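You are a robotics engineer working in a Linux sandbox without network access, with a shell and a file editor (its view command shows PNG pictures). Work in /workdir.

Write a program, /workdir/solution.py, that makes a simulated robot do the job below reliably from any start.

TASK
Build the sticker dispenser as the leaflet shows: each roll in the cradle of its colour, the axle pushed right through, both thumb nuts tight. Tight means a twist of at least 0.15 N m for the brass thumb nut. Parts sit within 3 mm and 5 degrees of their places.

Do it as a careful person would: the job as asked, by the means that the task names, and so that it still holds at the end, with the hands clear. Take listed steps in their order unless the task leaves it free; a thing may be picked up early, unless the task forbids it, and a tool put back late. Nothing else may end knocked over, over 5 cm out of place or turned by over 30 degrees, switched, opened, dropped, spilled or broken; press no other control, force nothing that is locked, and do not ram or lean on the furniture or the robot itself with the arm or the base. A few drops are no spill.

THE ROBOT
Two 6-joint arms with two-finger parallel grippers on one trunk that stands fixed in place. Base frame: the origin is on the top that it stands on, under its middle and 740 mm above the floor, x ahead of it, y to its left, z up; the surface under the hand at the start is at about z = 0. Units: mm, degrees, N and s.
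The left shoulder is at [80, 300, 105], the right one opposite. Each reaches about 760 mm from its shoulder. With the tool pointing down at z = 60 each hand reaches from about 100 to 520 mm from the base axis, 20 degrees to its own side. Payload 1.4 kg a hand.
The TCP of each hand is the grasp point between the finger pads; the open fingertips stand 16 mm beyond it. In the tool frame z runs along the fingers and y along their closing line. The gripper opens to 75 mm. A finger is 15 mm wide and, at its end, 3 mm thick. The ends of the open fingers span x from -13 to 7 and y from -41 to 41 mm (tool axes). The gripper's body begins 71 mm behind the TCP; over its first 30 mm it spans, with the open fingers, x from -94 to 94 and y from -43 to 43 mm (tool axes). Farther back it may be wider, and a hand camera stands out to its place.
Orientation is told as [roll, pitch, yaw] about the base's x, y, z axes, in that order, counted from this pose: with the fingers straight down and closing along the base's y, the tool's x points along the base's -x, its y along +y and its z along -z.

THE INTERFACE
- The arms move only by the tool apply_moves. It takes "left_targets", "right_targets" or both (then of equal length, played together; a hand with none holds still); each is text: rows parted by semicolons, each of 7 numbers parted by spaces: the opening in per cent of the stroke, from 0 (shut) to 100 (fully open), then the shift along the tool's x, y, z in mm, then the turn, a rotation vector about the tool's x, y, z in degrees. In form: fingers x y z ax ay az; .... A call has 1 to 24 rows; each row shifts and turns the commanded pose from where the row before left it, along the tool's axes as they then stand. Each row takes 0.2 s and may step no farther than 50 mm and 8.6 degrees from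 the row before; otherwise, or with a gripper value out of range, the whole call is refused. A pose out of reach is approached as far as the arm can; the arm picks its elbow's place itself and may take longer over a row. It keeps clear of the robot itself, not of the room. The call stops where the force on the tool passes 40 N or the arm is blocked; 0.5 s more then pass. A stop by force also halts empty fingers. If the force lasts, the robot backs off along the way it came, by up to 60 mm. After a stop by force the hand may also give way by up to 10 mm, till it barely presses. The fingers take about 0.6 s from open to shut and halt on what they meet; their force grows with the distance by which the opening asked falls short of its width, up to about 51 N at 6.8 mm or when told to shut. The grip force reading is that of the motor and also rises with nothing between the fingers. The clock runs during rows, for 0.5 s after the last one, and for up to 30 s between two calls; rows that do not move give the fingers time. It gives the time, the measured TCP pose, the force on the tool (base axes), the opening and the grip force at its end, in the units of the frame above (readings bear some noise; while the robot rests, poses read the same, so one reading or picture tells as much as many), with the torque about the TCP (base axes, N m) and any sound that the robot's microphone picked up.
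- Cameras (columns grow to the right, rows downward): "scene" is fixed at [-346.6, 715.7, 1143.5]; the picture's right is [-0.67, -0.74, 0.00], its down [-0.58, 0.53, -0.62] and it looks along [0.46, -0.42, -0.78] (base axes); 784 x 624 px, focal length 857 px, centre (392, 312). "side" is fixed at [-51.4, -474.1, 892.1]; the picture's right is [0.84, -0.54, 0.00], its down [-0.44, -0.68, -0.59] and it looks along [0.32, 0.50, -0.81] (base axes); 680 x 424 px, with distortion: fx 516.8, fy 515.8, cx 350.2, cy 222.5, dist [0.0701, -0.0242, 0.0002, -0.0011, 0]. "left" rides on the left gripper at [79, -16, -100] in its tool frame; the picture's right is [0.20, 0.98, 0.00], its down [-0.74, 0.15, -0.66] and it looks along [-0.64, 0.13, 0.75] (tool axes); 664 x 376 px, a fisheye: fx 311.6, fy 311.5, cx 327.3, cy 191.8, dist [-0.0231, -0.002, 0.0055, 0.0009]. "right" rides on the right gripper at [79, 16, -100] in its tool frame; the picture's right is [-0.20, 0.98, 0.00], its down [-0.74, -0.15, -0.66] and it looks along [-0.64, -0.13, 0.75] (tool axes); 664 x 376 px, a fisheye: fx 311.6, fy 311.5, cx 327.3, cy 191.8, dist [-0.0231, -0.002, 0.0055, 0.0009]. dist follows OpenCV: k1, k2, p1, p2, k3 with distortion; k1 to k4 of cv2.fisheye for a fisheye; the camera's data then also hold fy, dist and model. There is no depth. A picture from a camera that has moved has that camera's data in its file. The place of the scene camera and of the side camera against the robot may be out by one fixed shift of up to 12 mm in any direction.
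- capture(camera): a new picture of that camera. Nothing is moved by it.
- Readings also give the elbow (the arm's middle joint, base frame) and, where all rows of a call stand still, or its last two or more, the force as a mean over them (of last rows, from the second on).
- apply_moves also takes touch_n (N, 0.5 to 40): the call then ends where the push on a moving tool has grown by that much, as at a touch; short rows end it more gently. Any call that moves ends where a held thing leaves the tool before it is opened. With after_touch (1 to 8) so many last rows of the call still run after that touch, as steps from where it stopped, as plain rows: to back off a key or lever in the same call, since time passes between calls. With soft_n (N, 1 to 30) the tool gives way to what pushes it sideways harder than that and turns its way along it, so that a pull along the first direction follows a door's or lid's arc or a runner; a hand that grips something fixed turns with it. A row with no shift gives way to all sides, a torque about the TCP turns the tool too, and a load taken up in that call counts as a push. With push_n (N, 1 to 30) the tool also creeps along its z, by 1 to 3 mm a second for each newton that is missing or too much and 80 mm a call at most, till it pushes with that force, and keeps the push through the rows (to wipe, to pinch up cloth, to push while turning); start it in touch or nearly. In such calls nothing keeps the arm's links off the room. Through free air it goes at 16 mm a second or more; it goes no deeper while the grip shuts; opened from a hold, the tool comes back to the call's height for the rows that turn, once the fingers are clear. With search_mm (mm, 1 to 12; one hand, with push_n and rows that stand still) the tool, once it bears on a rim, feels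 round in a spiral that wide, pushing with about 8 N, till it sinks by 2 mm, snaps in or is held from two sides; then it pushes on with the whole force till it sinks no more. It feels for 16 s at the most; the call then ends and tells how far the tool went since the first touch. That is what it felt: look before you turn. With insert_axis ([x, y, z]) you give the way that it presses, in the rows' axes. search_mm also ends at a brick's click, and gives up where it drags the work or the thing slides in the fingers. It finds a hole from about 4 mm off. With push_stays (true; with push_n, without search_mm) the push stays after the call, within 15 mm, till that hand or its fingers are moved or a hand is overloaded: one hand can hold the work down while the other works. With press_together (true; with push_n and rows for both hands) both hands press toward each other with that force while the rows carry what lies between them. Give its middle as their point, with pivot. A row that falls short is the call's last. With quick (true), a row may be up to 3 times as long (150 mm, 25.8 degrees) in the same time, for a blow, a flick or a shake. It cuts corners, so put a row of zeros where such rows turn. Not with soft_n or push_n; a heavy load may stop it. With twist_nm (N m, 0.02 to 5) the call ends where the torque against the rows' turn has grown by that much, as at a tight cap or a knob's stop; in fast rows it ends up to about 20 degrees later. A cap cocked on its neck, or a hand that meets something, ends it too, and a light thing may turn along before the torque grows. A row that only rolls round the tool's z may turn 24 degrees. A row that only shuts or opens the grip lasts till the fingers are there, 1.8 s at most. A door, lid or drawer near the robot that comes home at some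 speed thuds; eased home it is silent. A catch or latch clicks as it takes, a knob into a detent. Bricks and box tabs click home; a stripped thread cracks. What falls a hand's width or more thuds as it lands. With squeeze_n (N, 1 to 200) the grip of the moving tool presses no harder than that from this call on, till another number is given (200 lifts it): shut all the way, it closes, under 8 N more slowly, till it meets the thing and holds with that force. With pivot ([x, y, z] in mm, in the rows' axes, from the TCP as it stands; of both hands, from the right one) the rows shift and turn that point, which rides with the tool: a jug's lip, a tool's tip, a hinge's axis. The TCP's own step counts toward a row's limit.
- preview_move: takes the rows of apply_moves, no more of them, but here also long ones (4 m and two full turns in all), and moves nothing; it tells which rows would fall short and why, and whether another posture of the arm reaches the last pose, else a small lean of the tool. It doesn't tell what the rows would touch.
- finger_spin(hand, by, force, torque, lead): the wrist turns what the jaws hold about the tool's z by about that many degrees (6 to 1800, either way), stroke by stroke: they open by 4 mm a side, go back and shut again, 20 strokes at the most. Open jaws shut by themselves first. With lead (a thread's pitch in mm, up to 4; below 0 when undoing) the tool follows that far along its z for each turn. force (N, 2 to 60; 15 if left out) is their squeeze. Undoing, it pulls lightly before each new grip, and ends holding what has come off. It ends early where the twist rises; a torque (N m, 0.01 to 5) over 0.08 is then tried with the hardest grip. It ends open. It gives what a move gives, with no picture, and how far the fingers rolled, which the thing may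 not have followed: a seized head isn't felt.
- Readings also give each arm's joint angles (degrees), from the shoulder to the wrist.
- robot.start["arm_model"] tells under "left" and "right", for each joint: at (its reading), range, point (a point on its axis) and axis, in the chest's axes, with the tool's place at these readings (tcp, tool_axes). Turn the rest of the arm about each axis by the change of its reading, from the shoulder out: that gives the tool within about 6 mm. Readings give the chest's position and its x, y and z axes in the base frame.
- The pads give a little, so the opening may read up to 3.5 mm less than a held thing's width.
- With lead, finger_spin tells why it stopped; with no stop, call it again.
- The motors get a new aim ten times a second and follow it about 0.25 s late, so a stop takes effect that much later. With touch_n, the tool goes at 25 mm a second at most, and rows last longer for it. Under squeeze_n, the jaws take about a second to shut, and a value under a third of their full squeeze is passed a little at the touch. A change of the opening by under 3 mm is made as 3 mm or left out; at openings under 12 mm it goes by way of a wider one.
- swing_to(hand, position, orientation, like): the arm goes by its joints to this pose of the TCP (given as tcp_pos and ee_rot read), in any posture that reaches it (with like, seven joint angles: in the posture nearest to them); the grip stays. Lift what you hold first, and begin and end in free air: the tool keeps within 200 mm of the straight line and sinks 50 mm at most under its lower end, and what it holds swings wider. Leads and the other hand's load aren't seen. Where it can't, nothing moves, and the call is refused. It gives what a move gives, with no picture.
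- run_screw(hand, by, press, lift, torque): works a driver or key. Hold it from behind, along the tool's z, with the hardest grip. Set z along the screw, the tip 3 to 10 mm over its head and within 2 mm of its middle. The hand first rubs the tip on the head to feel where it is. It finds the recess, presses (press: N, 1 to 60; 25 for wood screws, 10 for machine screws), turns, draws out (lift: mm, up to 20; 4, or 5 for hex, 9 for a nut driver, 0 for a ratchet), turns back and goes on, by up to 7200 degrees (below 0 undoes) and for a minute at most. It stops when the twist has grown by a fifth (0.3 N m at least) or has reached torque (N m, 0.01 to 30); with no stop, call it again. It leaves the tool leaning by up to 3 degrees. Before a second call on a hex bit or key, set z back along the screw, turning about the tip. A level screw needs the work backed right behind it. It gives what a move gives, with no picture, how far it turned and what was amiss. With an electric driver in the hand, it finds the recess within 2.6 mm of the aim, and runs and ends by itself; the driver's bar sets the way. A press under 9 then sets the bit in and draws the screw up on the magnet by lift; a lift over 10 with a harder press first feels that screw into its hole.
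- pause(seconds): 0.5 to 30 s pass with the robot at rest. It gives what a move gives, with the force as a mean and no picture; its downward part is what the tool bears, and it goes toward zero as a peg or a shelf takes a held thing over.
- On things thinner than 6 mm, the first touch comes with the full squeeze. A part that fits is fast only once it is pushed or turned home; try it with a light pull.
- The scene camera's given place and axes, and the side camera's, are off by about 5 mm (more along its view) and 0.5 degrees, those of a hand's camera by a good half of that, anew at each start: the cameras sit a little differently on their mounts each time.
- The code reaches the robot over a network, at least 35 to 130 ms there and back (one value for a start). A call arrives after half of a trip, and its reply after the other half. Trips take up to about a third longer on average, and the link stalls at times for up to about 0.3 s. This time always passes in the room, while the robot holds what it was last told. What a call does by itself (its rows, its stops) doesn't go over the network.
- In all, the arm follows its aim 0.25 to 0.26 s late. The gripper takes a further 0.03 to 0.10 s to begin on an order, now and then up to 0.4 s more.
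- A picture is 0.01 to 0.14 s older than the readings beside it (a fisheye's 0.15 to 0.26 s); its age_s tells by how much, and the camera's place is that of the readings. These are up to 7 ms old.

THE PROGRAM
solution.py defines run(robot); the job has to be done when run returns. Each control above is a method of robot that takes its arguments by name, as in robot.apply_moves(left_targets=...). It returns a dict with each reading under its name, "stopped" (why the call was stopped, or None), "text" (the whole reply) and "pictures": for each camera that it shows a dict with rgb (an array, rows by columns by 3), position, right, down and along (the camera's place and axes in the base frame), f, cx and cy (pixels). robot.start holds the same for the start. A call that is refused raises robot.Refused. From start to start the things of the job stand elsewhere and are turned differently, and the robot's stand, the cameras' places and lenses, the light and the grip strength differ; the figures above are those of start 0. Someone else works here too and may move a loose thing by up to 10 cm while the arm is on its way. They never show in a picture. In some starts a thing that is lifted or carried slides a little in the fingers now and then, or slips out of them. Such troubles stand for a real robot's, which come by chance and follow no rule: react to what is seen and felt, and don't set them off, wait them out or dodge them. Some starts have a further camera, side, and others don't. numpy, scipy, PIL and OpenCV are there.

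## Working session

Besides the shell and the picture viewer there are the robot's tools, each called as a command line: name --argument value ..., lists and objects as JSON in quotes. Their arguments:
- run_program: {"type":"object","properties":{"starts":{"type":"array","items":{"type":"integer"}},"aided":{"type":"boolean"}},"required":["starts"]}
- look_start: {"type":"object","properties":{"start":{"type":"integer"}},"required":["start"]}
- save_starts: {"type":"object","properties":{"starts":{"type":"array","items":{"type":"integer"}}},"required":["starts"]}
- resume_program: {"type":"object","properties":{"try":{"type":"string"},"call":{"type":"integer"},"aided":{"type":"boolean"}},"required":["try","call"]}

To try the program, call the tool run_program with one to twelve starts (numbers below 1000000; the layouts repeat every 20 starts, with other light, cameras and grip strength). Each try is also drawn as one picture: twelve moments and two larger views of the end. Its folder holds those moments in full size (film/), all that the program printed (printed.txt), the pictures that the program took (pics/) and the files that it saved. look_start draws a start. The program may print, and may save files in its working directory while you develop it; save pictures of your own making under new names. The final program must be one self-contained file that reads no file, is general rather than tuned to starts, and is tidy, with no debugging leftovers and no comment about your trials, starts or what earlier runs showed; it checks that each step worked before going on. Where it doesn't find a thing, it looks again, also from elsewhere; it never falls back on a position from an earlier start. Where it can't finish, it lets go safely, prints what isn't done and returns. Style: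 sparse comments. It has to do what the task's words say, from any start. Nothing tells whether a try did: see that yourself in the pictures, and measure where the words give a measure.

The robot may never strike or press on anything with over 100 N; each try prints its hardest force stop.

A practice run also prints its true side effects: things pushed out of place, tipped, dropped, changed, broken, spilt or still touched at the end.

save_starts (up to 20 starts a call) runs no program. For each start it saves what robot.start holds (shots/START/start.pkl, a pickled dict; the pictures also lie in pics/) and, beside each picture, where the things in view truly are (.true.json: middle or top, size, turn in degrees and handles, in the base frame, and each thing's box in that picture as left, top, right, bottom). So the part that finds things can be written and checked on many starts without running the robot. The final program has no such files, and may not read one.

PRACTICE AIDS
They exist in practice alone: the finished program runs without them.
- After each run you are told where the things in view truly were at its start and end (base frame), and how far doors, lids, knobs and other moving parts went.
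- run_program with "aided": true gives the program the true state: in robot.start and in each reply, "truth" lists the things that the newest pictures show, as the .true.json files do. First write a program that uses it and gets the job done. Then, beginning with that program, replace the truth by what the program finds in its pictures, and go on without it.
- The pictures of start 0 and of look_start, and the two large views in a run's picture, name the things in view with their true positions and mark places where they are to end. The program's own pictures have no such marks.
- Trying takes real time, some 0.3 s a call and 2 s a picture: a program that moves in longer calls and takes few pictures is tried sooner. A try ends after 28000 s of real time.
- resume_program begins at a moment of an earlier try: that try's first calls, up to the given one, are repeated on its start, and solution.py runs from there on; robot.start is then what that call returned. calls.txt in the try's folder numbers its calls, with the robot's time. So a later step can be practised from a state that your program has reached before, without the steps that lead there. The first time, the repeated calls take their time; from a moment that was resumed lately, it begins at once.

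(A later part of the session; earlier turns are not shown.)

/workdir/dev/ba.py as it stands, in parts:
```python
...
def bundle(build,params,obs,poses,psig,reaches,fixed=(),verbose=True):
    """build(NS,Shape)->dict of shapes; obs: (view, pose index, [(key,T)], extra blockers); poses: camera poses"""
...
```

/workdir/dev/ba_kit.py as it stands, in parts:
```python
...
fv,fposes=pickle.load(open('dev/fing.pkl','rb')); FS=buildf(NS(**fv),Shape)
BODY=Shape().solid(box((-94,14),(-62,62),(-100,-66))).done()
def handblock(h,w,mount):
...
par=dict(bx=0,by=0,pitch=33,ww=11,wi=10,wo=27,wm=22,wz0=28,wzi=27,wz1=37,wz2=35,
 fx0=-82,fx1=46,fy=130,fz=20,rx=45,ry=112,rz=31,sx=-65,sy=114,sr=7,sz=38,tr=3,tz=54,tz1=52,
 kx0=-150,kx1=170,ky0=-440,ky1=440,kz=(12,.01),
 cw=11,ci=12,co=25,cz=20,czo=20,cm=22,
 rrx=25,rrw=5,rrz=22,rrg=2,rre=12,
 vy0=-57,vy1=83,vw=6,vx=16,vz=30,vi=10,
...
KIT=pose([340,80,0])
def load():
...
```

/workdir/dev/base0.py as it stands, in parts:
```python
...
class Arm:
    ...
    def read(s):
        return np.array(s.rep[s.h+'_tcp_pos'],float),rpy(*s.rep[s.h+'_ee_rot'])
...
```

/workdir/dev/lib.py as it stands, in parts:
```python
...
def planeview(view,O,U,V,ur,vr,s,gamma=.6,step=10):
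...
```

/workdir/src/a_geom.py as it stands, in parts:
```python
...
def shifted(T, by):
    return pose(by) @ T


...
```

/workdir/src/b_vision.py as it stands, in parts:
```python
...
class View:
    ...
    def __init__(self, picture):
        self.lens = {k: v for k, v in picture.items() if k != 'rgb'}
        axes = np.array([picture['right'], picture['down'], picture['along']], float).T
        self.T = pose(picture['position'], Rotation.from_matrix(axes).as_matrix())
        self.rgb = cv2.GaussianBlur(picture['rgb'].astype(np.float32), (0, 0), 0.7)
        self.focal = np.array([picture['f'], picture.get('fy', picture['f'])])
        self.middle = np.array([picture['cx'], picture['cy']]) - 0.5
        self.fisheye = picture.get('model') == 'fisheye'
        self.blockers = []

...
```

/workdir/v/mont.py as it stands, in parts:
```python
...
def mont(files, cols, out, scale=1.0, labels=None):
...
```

View /workdir/v/m.png

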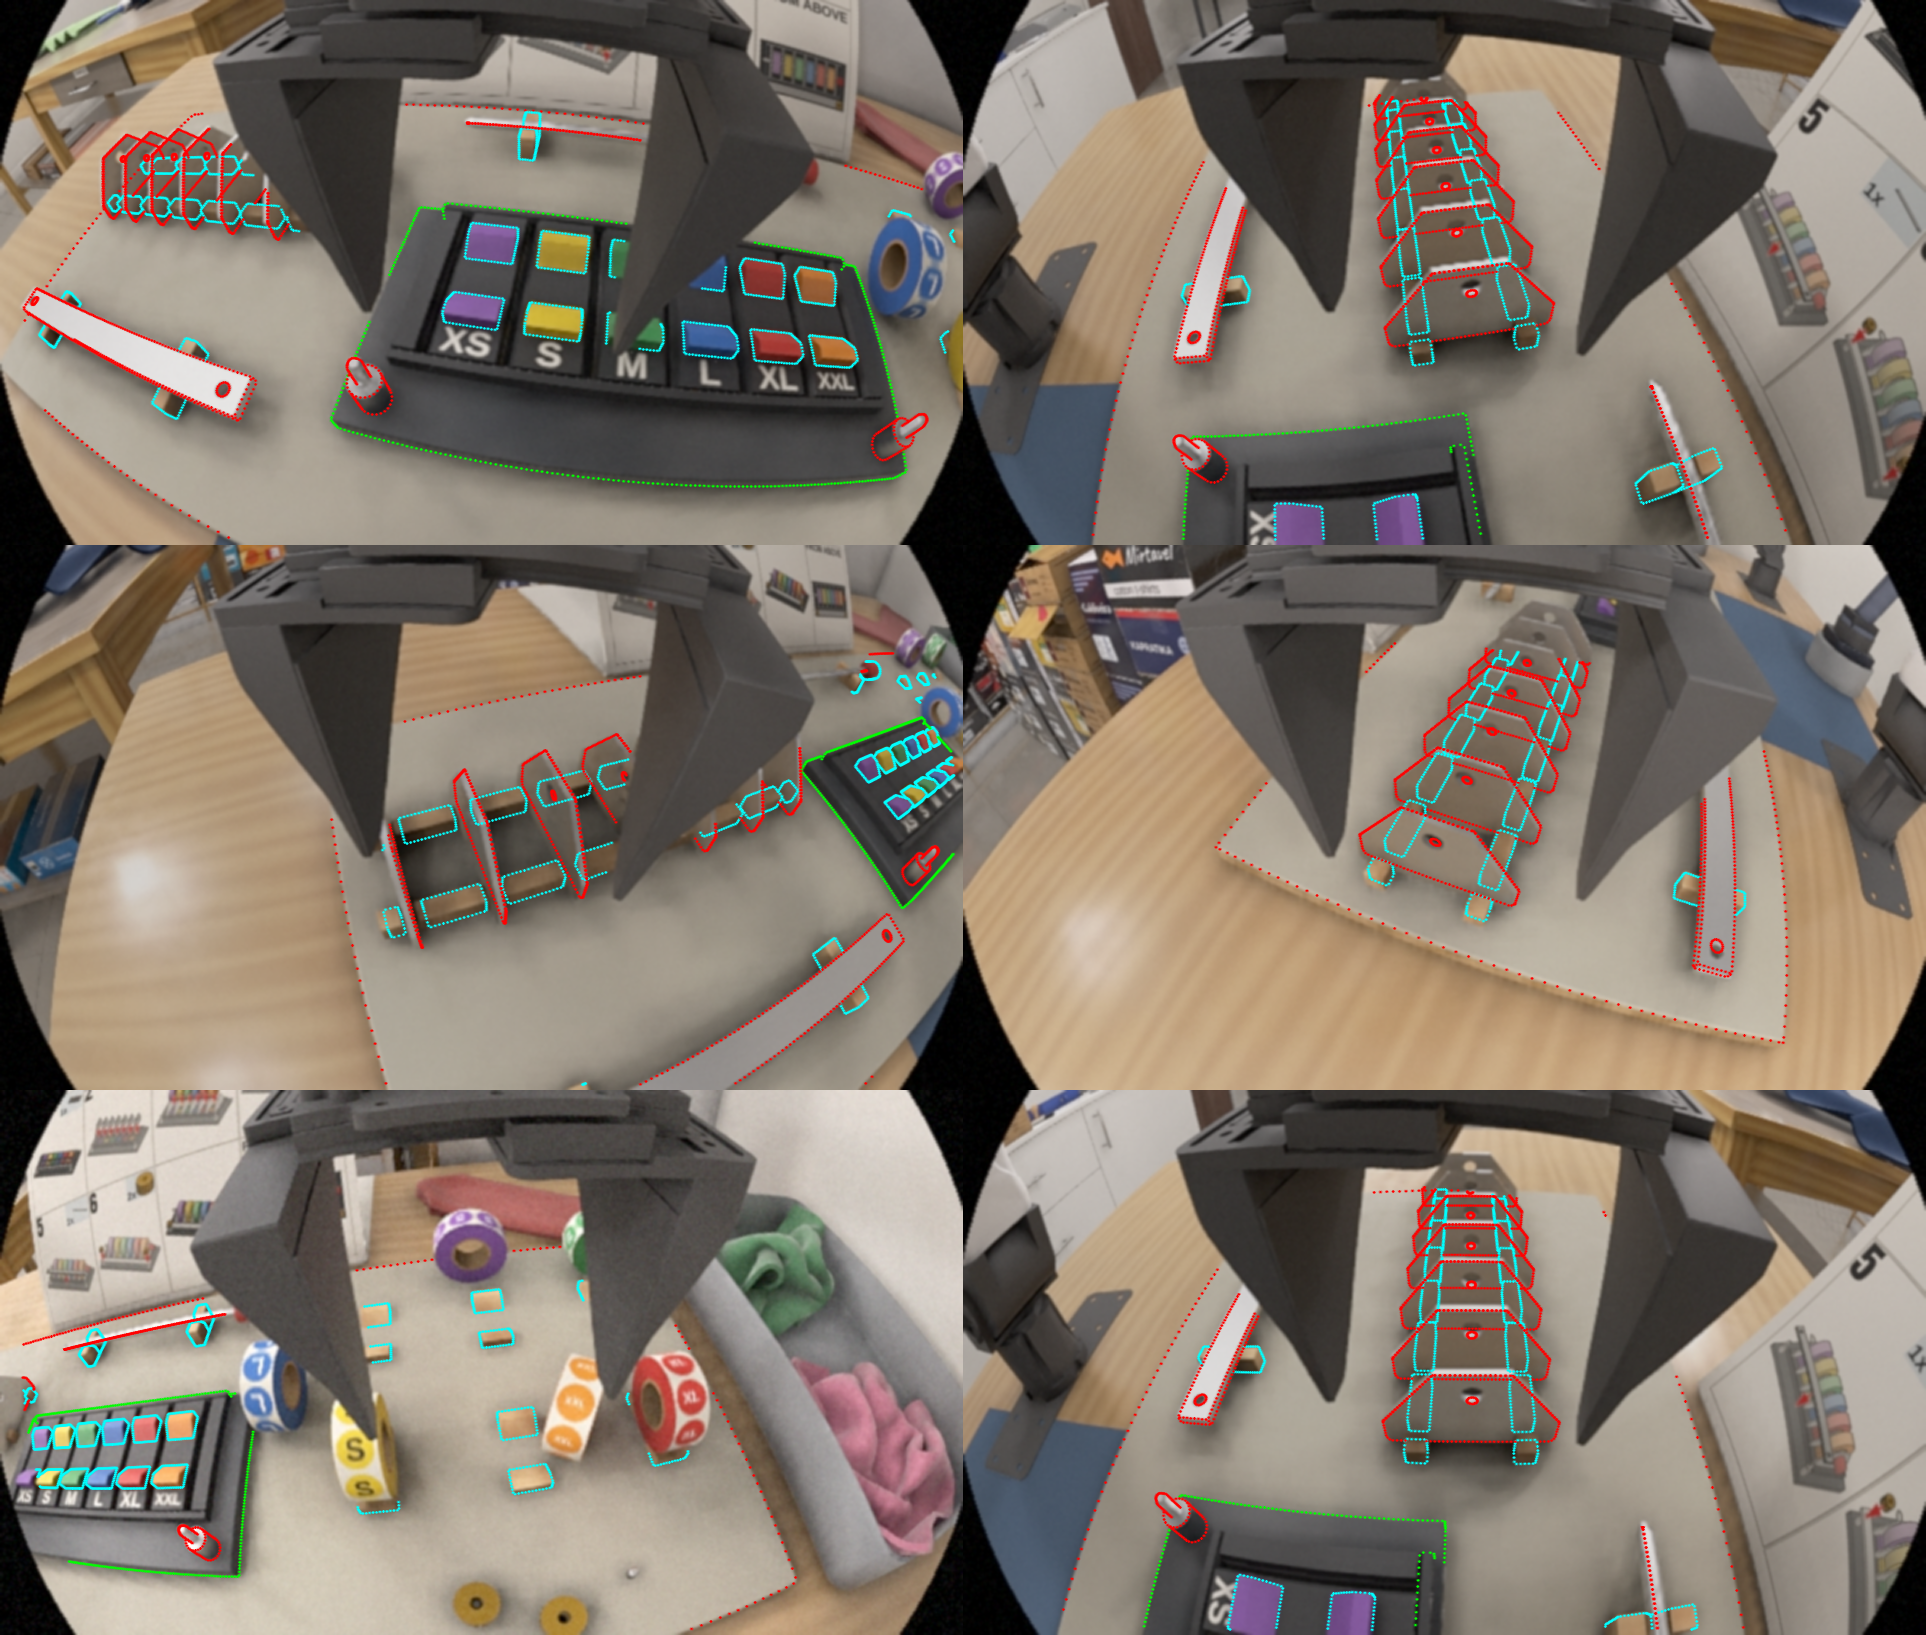

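```bash
cd /workdir; sed -i 's/BODY=Shape().solid(box((-94,14),(-62,62),(-100,-66)))/BODY=Shape().solid(box((-94,10),(-62,62),(-100,-68)))/' dev/ba_kit.py; cat > dev/ba_kit3.py <<'E'
exec(open('/workdir/dev/ba_kit.py').read().split("if __name__=='__main__':\n    V=")[0])
val,PT=pickle.load(open('dev/kit2.pkl','rb'))
V=load()
for k in par:
    if not isinstance(par[k],tuple): par[k]=val[k]
for k in ('by','ky0','ky1','vy0','vy1','qy0','qy1'): par[k]-=1
par.update(ar=(4,.1),atr=1.5,at1=112,pr=(4.6,.2),ph=37,rrg=(2,.2),pitch=(33,.02),bl=124,pa=38,pz0=4,pz1=16,rre=11.5)
for i in PT: V[i].T=shifted(PT[i],[0,-1,0])
keys=('cradle','base','stud','board','chock','rack','v','q','plates','bar','axle')
good=sorted(PT)
obs=[(V[i],k,[(key,KIT) for key in keys],V[i].extra) for k,i in enumerate(good)]
val,sh=bundle(build,par,obs,[V[i].T for i in good],np.array([8,8,8,3,3,3.]),(2,2,2),fixed=('pT','ar','pr','rrg','pitch'))
for k in par: par[k]=val[k] if k in('pT','ar','pr','rrg','pitch') or not isinstance(par[k],tuple) else par[k]
val,sh=bundle(build,par,obs,[V[i].T for i in good],np.array([8,8,8,3,3,3.]),(2,2,2),fixed=('pT',))
pickle.dump((val,{i:V[i].T for i in good}),open('dev/kit3.pkl','wb'))
def avg(idx,O,U,Vv,ur,vr,s,g=.6):
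    return np.mean([planeview(V[i],O,U,Vv,ur,vr,s,g) for i in idx],0).astype('u1')
a=[avg([64],[390,254.5,12],X,Z,(-48,48),(56,-8),9,.8),avg([21],[390,491.5,12],X,Z,(-48,48),(56,-8),9,.8),
 avg([5,69,68],[330,80,30],Y,X,(125,29),(50,-50),9,.5),avg([71,10,9],[330,80,30],Y,X,(125,29),(50,-50),9,.5)]
mont(a,2,'v/m.png')
E
rm v/m.png; time python3 dev/ba_kit3.py | sed 's/np.float32//g'
```

```text
2 {'cradle': (0.81), 'base': (0.75), 'board': (0.8), 'rack': (0.27), 'v': (0.52), 'q': (0.51), 'plates': (0.53), 'bar': (0.68), 'axle': (0.34), 'stud': (0.61), 'chock': (0.55)}
2 {'cradle': (0.83), 'base': (0.75), 'board': (0.82), 'rack': (0.28), 'v': (0.54), 'q': (0.54), 'plates': (0.68), 'bar': (0.77), 'axle': (0.43), 'stud': (0.62), 'chock': (0.73)}
2 {'cradle': (0.83), 'base': (0.74), 'board': (0.83), 'rack': (0.28), 'v': (0.54), 'q': (0.54), 'plates': (0.68), 'bar': (0.79), 'axle': (0.43), 'stud': (0.62), 'chock': (0.73)}
bx=-9.93, by=0.01, ww=10.97, wi=9.80, wo=25.92, wm=19.42, wz0=30.16, wzi=29.87, wz1=36.83, wz2=36.99, fx0=-85.57, fx1=39.45, fy=129.48, fz=21.51, rx=46.00, ry=112.83, rz=29.42, sx=-71.98, sy=114.07, sr=6.94, sz=37.79, tr=2.97, tz=51.86, tz1=49.57, kx0=-149.45, kx1=168.46, ky0=-438.95, ky1=439.74, kz=11.99, cw=10.79, ci=10.00, co=25.47, cz=18.38, czo=19.36, cm=19.35?, rrx=24.91, rrw=4.82, rrz=21.93, rre=13.82, vy0=-60.04, vy1=80.06, vw=4.86, vx=15.96, vz=29.20, vi=5.29, qy0=220.23, qy1=370.01, qw=4.50, qx=19.62, qz=24.20, pa=38.03, pz0=3.41, pz1=15.65, pt=16.05, ph=35.45, pw=39.84, pH=47.62, bh=113.93, br=3.56, bz=24.36, bt=4.52, bl=125.84, bw=9.89, az=27.42, ak=-101.44, ak0=-121.85, akr=9.69, at=122.83, at1=114.72?, atr=1.86
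2 {'cradle': (0.83), 'base': (0.74), 'board': (0.84), 'rack': (0.28), 'v': (0.54), 'q': (0.54), 'plates': (0.68), 'bar': (0.78), 'axle': (0.3), 'stud': (0.62), 'chock': (0.73)}
2 {'cradle': (0.84), 'base': (0.74), 'board': (0.84), 'rack': (0.33), 'v': (0.54), 'q': (0.54), 'plates': (0.67), 'bar': (0.79), 'axle': (0.45), 'stud': (0.62), 'chock': (0.73)}
2 {'cradle': (0.84), 'base': (0.74), 'board': (0.84), 'rack': (0.33), 'v': (0.54), 'q': (0.54), 'plates': (0.67), 'bar': (0.79), 'axle': (0.46), 'stud': (0.62), 'chock': (0.73)}
bx=-9.91, by=-0.05, pitch=33.04, ww=10.97, wi=9.81, wo=25.93, wm=19.38, wz0=30.11, wzi=29.83, wz1=36.76, wz2=36.95, fx0=-85.58, fx1=39.47, fy=129.56, fz=21.47, rx=45.99, ry=112.89, rz=29.41, sx=-71.97, sy=114.14, sr=6.94, sz=37.75, tr=2.97, tz=51.83, tz1=49.57, kx0=-149.46, kx1=168.42, ky0=-438.95, ky1=439.75, kz=11.99, cw=10.77, ci=9.99, co=25.46, cz=18.47, czo=19.34, cm=19.43, rrx=24.92, rrw=4.82, rrz=21.94, rrg=4.05, rre=13.82, vy0=-60.11, vy1=80.07, vw=4.85, vx=15.96, vz=29.16, vi=5.28, qy0=220.24, qy1=370.00, qw=4.50, qx=19.62, qz=24.19, pa=38.02, pz0=3.42, pz1=15.66, pt=16.06, ph=35.31, pr=5.02, pw=39.84, pH=47.64, bh=113.93, br=3.56, bz=24.34, bt=4.52, bl=125.84, bw=9.89, ar=3.69, az=27.46, ak=-101.59, ak0=-121.91, akr=9.69, at=122.87, at1=117.61?, atr=1.60
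real	0m22.699s
user	0m24.509s
sys	0m0.441s
```

View /workdir/v/m.png

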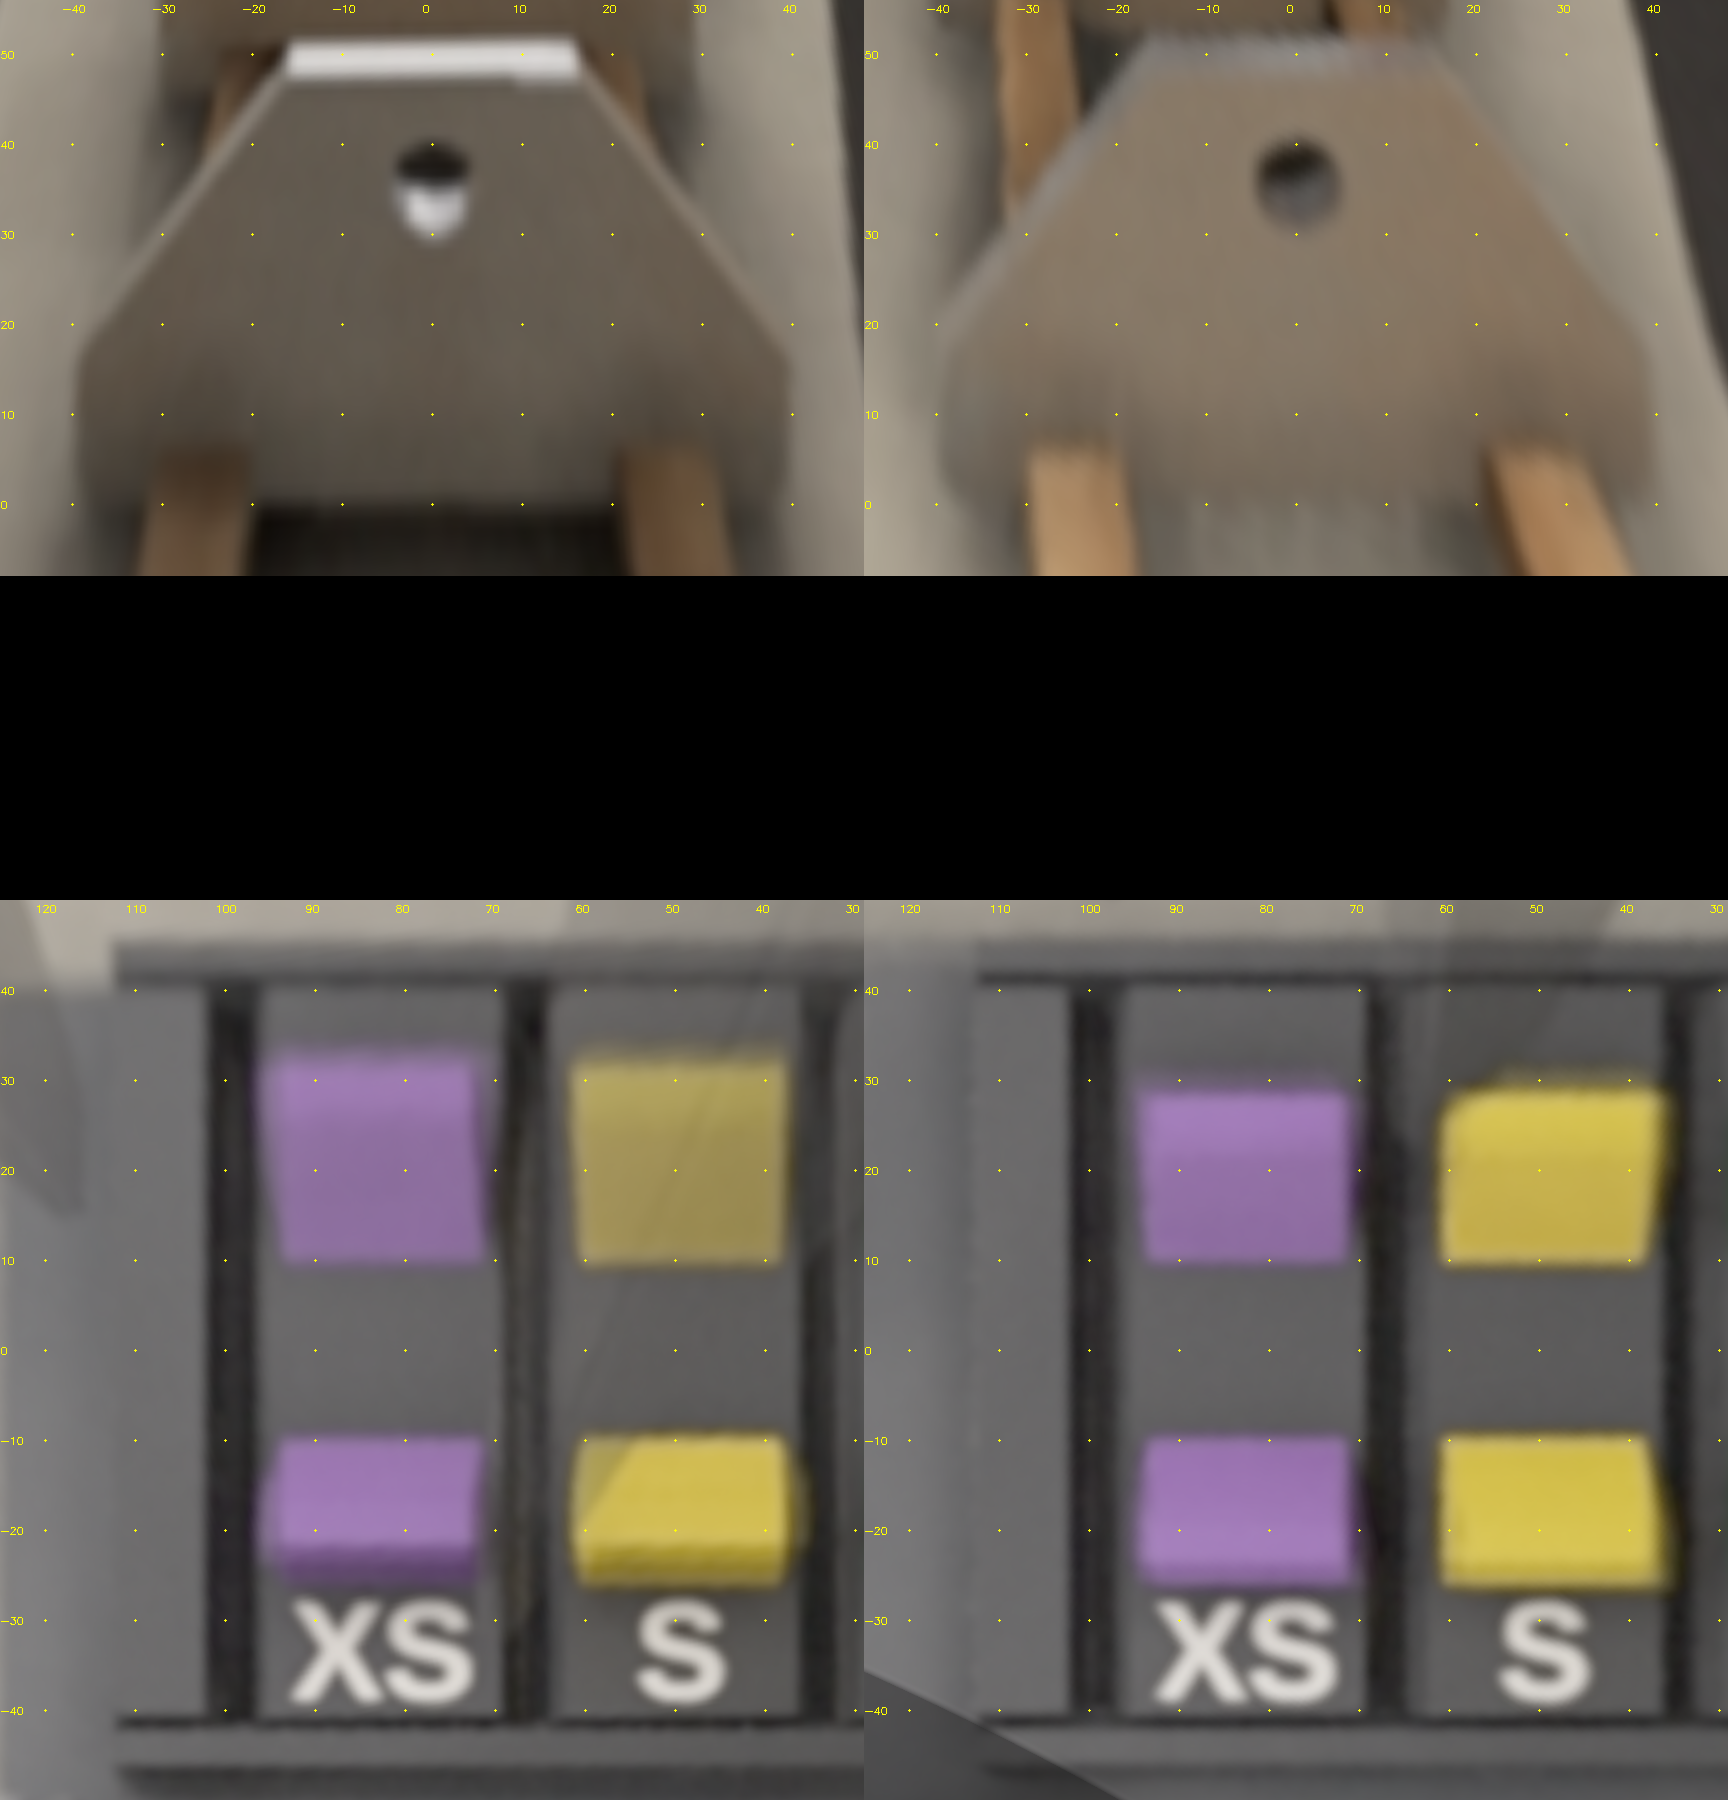

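```bash
cd /workdir; ls -la . src dev runs v; cat src/a_geom.py
```

```text
.:
total 44
drwxr-xr-x  9 agent agent 4096 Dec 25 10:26 .
drwxr-xr-x 22 root  root  4096 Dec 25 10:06 ..
drwxr-xr-x  2 agent agent 4096 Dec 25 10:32 dev
drwxr-xr-x  2 agent agent 4096 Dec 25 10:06 pics
drwxr-xr-x  5 agent agent 4096 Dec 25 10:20 runs
drwxr-xr-x 22 agent agent 4096 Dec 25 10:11 shots
-rw-r--r--  1 agent agent 5403 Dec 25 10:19 solution.py
drwxr-xr-x  2 agent agent 4096 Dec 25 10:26 src
drwxr-xr-x  3 agent agent 4096 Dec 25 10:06 start0
drwxr-xr-x  2 agent agent 4096 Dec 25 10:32 v

dev:
total 92
drwxr-xr-x 2 agent agent  4096 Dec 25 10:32 .
drwxr-xr-x 9 agent agent  4096 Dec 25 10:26 ..
-rw-r--r-- 1 agent agent  3410 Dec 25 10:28 ba.py
-rw-r--r-- 1 agent agent  2279 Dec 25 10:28 ba_fing.py
-rw-r--r-- 1 agent agent  5358 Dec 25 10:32 ba_kit.py
-rw-r--r-- 1 agent agent  1638 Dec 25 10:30 ba_kit2.py
-rw-r--r-- 1 agent agent  1367 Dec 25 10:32 ba_kit3.py
-rw-r--r-- 1 agent agent  2639 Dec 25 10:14 base0.py
-rw-r--r-- 1 agent agent  7021 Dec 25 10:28 fing.pkl
-rw-r--r-- 1 agent agent  1316 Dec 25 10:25 fric.py
-rw-r--r-- 1 agent agent   705 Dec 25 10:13 kin0.py
-rw-r--r-- 1 agent agent  7124 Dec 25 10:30 kit1.pkl
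-rw-r--r-- 1 agent agent 10852 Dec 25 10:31 kit2.pkl
-rw-r--r-- 1 agent agent 10842 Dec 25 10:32 kit3.pkl
-rw-r--r-- 1 agent agent  2059 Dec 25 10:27 lib.py
-rw-r--r-- 1 agent agent   774 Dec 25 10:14 reach.py

runs:
total 20
drwxr-xr-x 5 agent agent 4096 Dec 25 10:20 .
drwxr-xr-x 9 agent agent 4096 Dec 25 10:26 ..
drwxr-xr-x 3 agent agent 4096 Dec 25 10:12 002_start1
drwxr-xr-x 4 agent agent 4096 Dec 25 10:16 003_start1
drwxr-xr-x 4 agent agent 4096 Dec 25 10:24 004_start1

src:
total 24
drwxr-xr-x 2 agent agent  4096 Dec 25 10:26 .
drwxr-xr-x 9 agent agent  4096 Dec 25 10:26 ..
-rw-r--r-- 1 agent agent  1795 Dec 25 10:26 a_geom.py
-rw-r--r-- 1 agent agent 12159 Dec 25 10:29 b_vision.py

v:
total 15316
drwxr-xr-x 2 agent agent    4096 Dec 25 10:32 .
drwxr-xr-x 9 agent agent    4096 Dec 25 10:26 ..
-rw-r--r-- 1 agent agent  317634 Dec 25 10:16 e_axle.png
-rw-r--r-- 1 agent agent  320547 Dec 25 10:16 e_axle2.png
-rw-r--r-- 1 agent agent  320879 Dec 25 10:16 e_bar.png
-rw-r--r-- 1 agent agent  314750 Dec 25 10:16 e_bar2.png
-rw-r--r-- 1 agent agent  348261 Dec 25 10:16 e_base.png
-rw-r--r-- 1 agent agent  343374 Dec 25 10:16 e_base2.png
-rw-r--r-- 1 agent agent  330416 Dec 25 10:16 e_base3.png
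-rw-r--r-- 1 agent agent  325256 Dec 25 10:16 e_base4.png
-rw-r--r-- 1 agent agent  338985 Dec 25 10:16 e_base5.png
-rw-r--r-- 1 agent agent  433353 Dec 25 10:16 e_base6.png
-rw-r--r-- 1 agent agent  359093 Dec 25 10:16 e_leaf.png
-rw-r--r-- 1 agent agent  352168 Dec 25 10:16 e_leaf2.png
-rw-r--r-- 1 agent agent  356398 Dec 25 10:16 e_leaf3.png
-rw-r--r-- 1 agent agent  325695 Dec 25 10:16 e_leaf4.png
-rw-r--r-- 1 agent agent  338695 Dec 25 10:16 e_leaf5.png
-rw-r--r-- 1 agent agent  399210 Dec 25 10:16 e_nuts.png
-rw-r--r-- 1 agent agent  328296 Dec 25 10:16 e_rack.png
-rw-r--r-- 1 agent agent  335230 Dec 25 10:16 e_rack2.png
-rw-r--r-- 1 agent agent  339677 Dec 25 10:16 e_rack3.png
-rw-r--r-- 1 agent agent  424608 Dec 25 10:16 e_roll.png
-rw-r--r-- 1 agent agent  426243 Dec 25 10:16 e_rolls.png
-rw-r--r-- 1 agent agent  434024 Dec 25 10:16 e_shut.png
-rw-r--r-- 1 agent agent   35531 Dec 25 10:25 f_left.png
-rw-r--r-- 1 agent agent   13794 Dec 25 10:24 f_right.png
-rw-r--r-- 1 agent agent 1642308 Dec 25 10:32 m.png
-rw-r--r-- 1 agent agent 4179426 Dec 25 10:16 m2.png
-rw-r--r-- 1 agent agent 1926314 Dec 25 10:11 m3.png
-rw-r--r-- 1 agent agent     836 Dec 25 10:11 mont.py
-rw-r--r-- 1 agent agent     922 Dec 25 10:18 o1.py
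-rw-r--r-- 1 agent agent    1117 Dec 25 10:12 top.py
-rw-r--r-- 1 agent agent     204 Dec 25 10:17 zoom.py
import itertools

import cv2
import numpy as np
from scipy.spatial import ConvexHull
from scipy.spatial.transform import Rotation

X, Y, Z = np.eye(3)


# ---------------------------------------------------------------- geometry

def turn(vector):
    return Rotation.from_rotvec(np.radians(vector)).as_matrix()


def turn_of(R):
    return np.degrees(Rotation.from_matrix(R).as_rotvec())


def pose(p=(0, 0, 0), R=np.eye(3)):
    T = np.eye(4)
    T[:3, :3], T[:3, 3] = R, p
    return T


def inv(T):
    return pose(-T[:3, :3].T @ T[:3, 3], T[:3, :3].T)


def act(T, points):
    return np.asarray(points, float) @ T[:3, :3].T + T[:3, 3]


def shifted(T, by):
    return pose(by) @ T


def nudge(step):
    return pose(step[:3], turn(step[3:]))


def gap(A, B):
    """Shift and turn that lead from pose A to pose B, in the outer frame."""
    return np.r_[B[:3, 3] - A[:3, 3], turn_of(B[:3, :3] @ A[:3, :3].T)]


def moved(T, step):
    return pose(T[:3, 3] + step[:3], turn(step[3:]) @ T[:3, :3])


def norm(v):
    return np.linalg.norm(v, axis=-1)


def unit(v):
    return v / (norm(v)[..., None] + 1e-12)


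def angle(a, b):
    return np.degrees(np.arccos(np.clip(unit(np.asarray(a)) @ unit(np.asarray(b)), -1, 1)))


def box(xs, ys, zs):
    return np.array(list(itertools.product(xs, ys, zs)), float)


def prism(outline_xz, ys):
    return np.array([(x, y, z) for y in ys for x, z in outline_xz], float)


def ring(centre, axis, radius, n=32):
    a = np.arange(n) * 2 * np.pi / n
    u = unit(np.cross(axis, Z if abs(axis[2]) < 0.9 else X))
    return np.asarray(centre) + radius * (np.outer(np.cos(a), u) + np.outer(np.sin(a), np.cross(axis, u)))


def lathe(centre, axis, profile, n=32):
    return np.vstack([ring(np.asarray(centre) + h * axis, axis, r, n) for h, r in profile])
```

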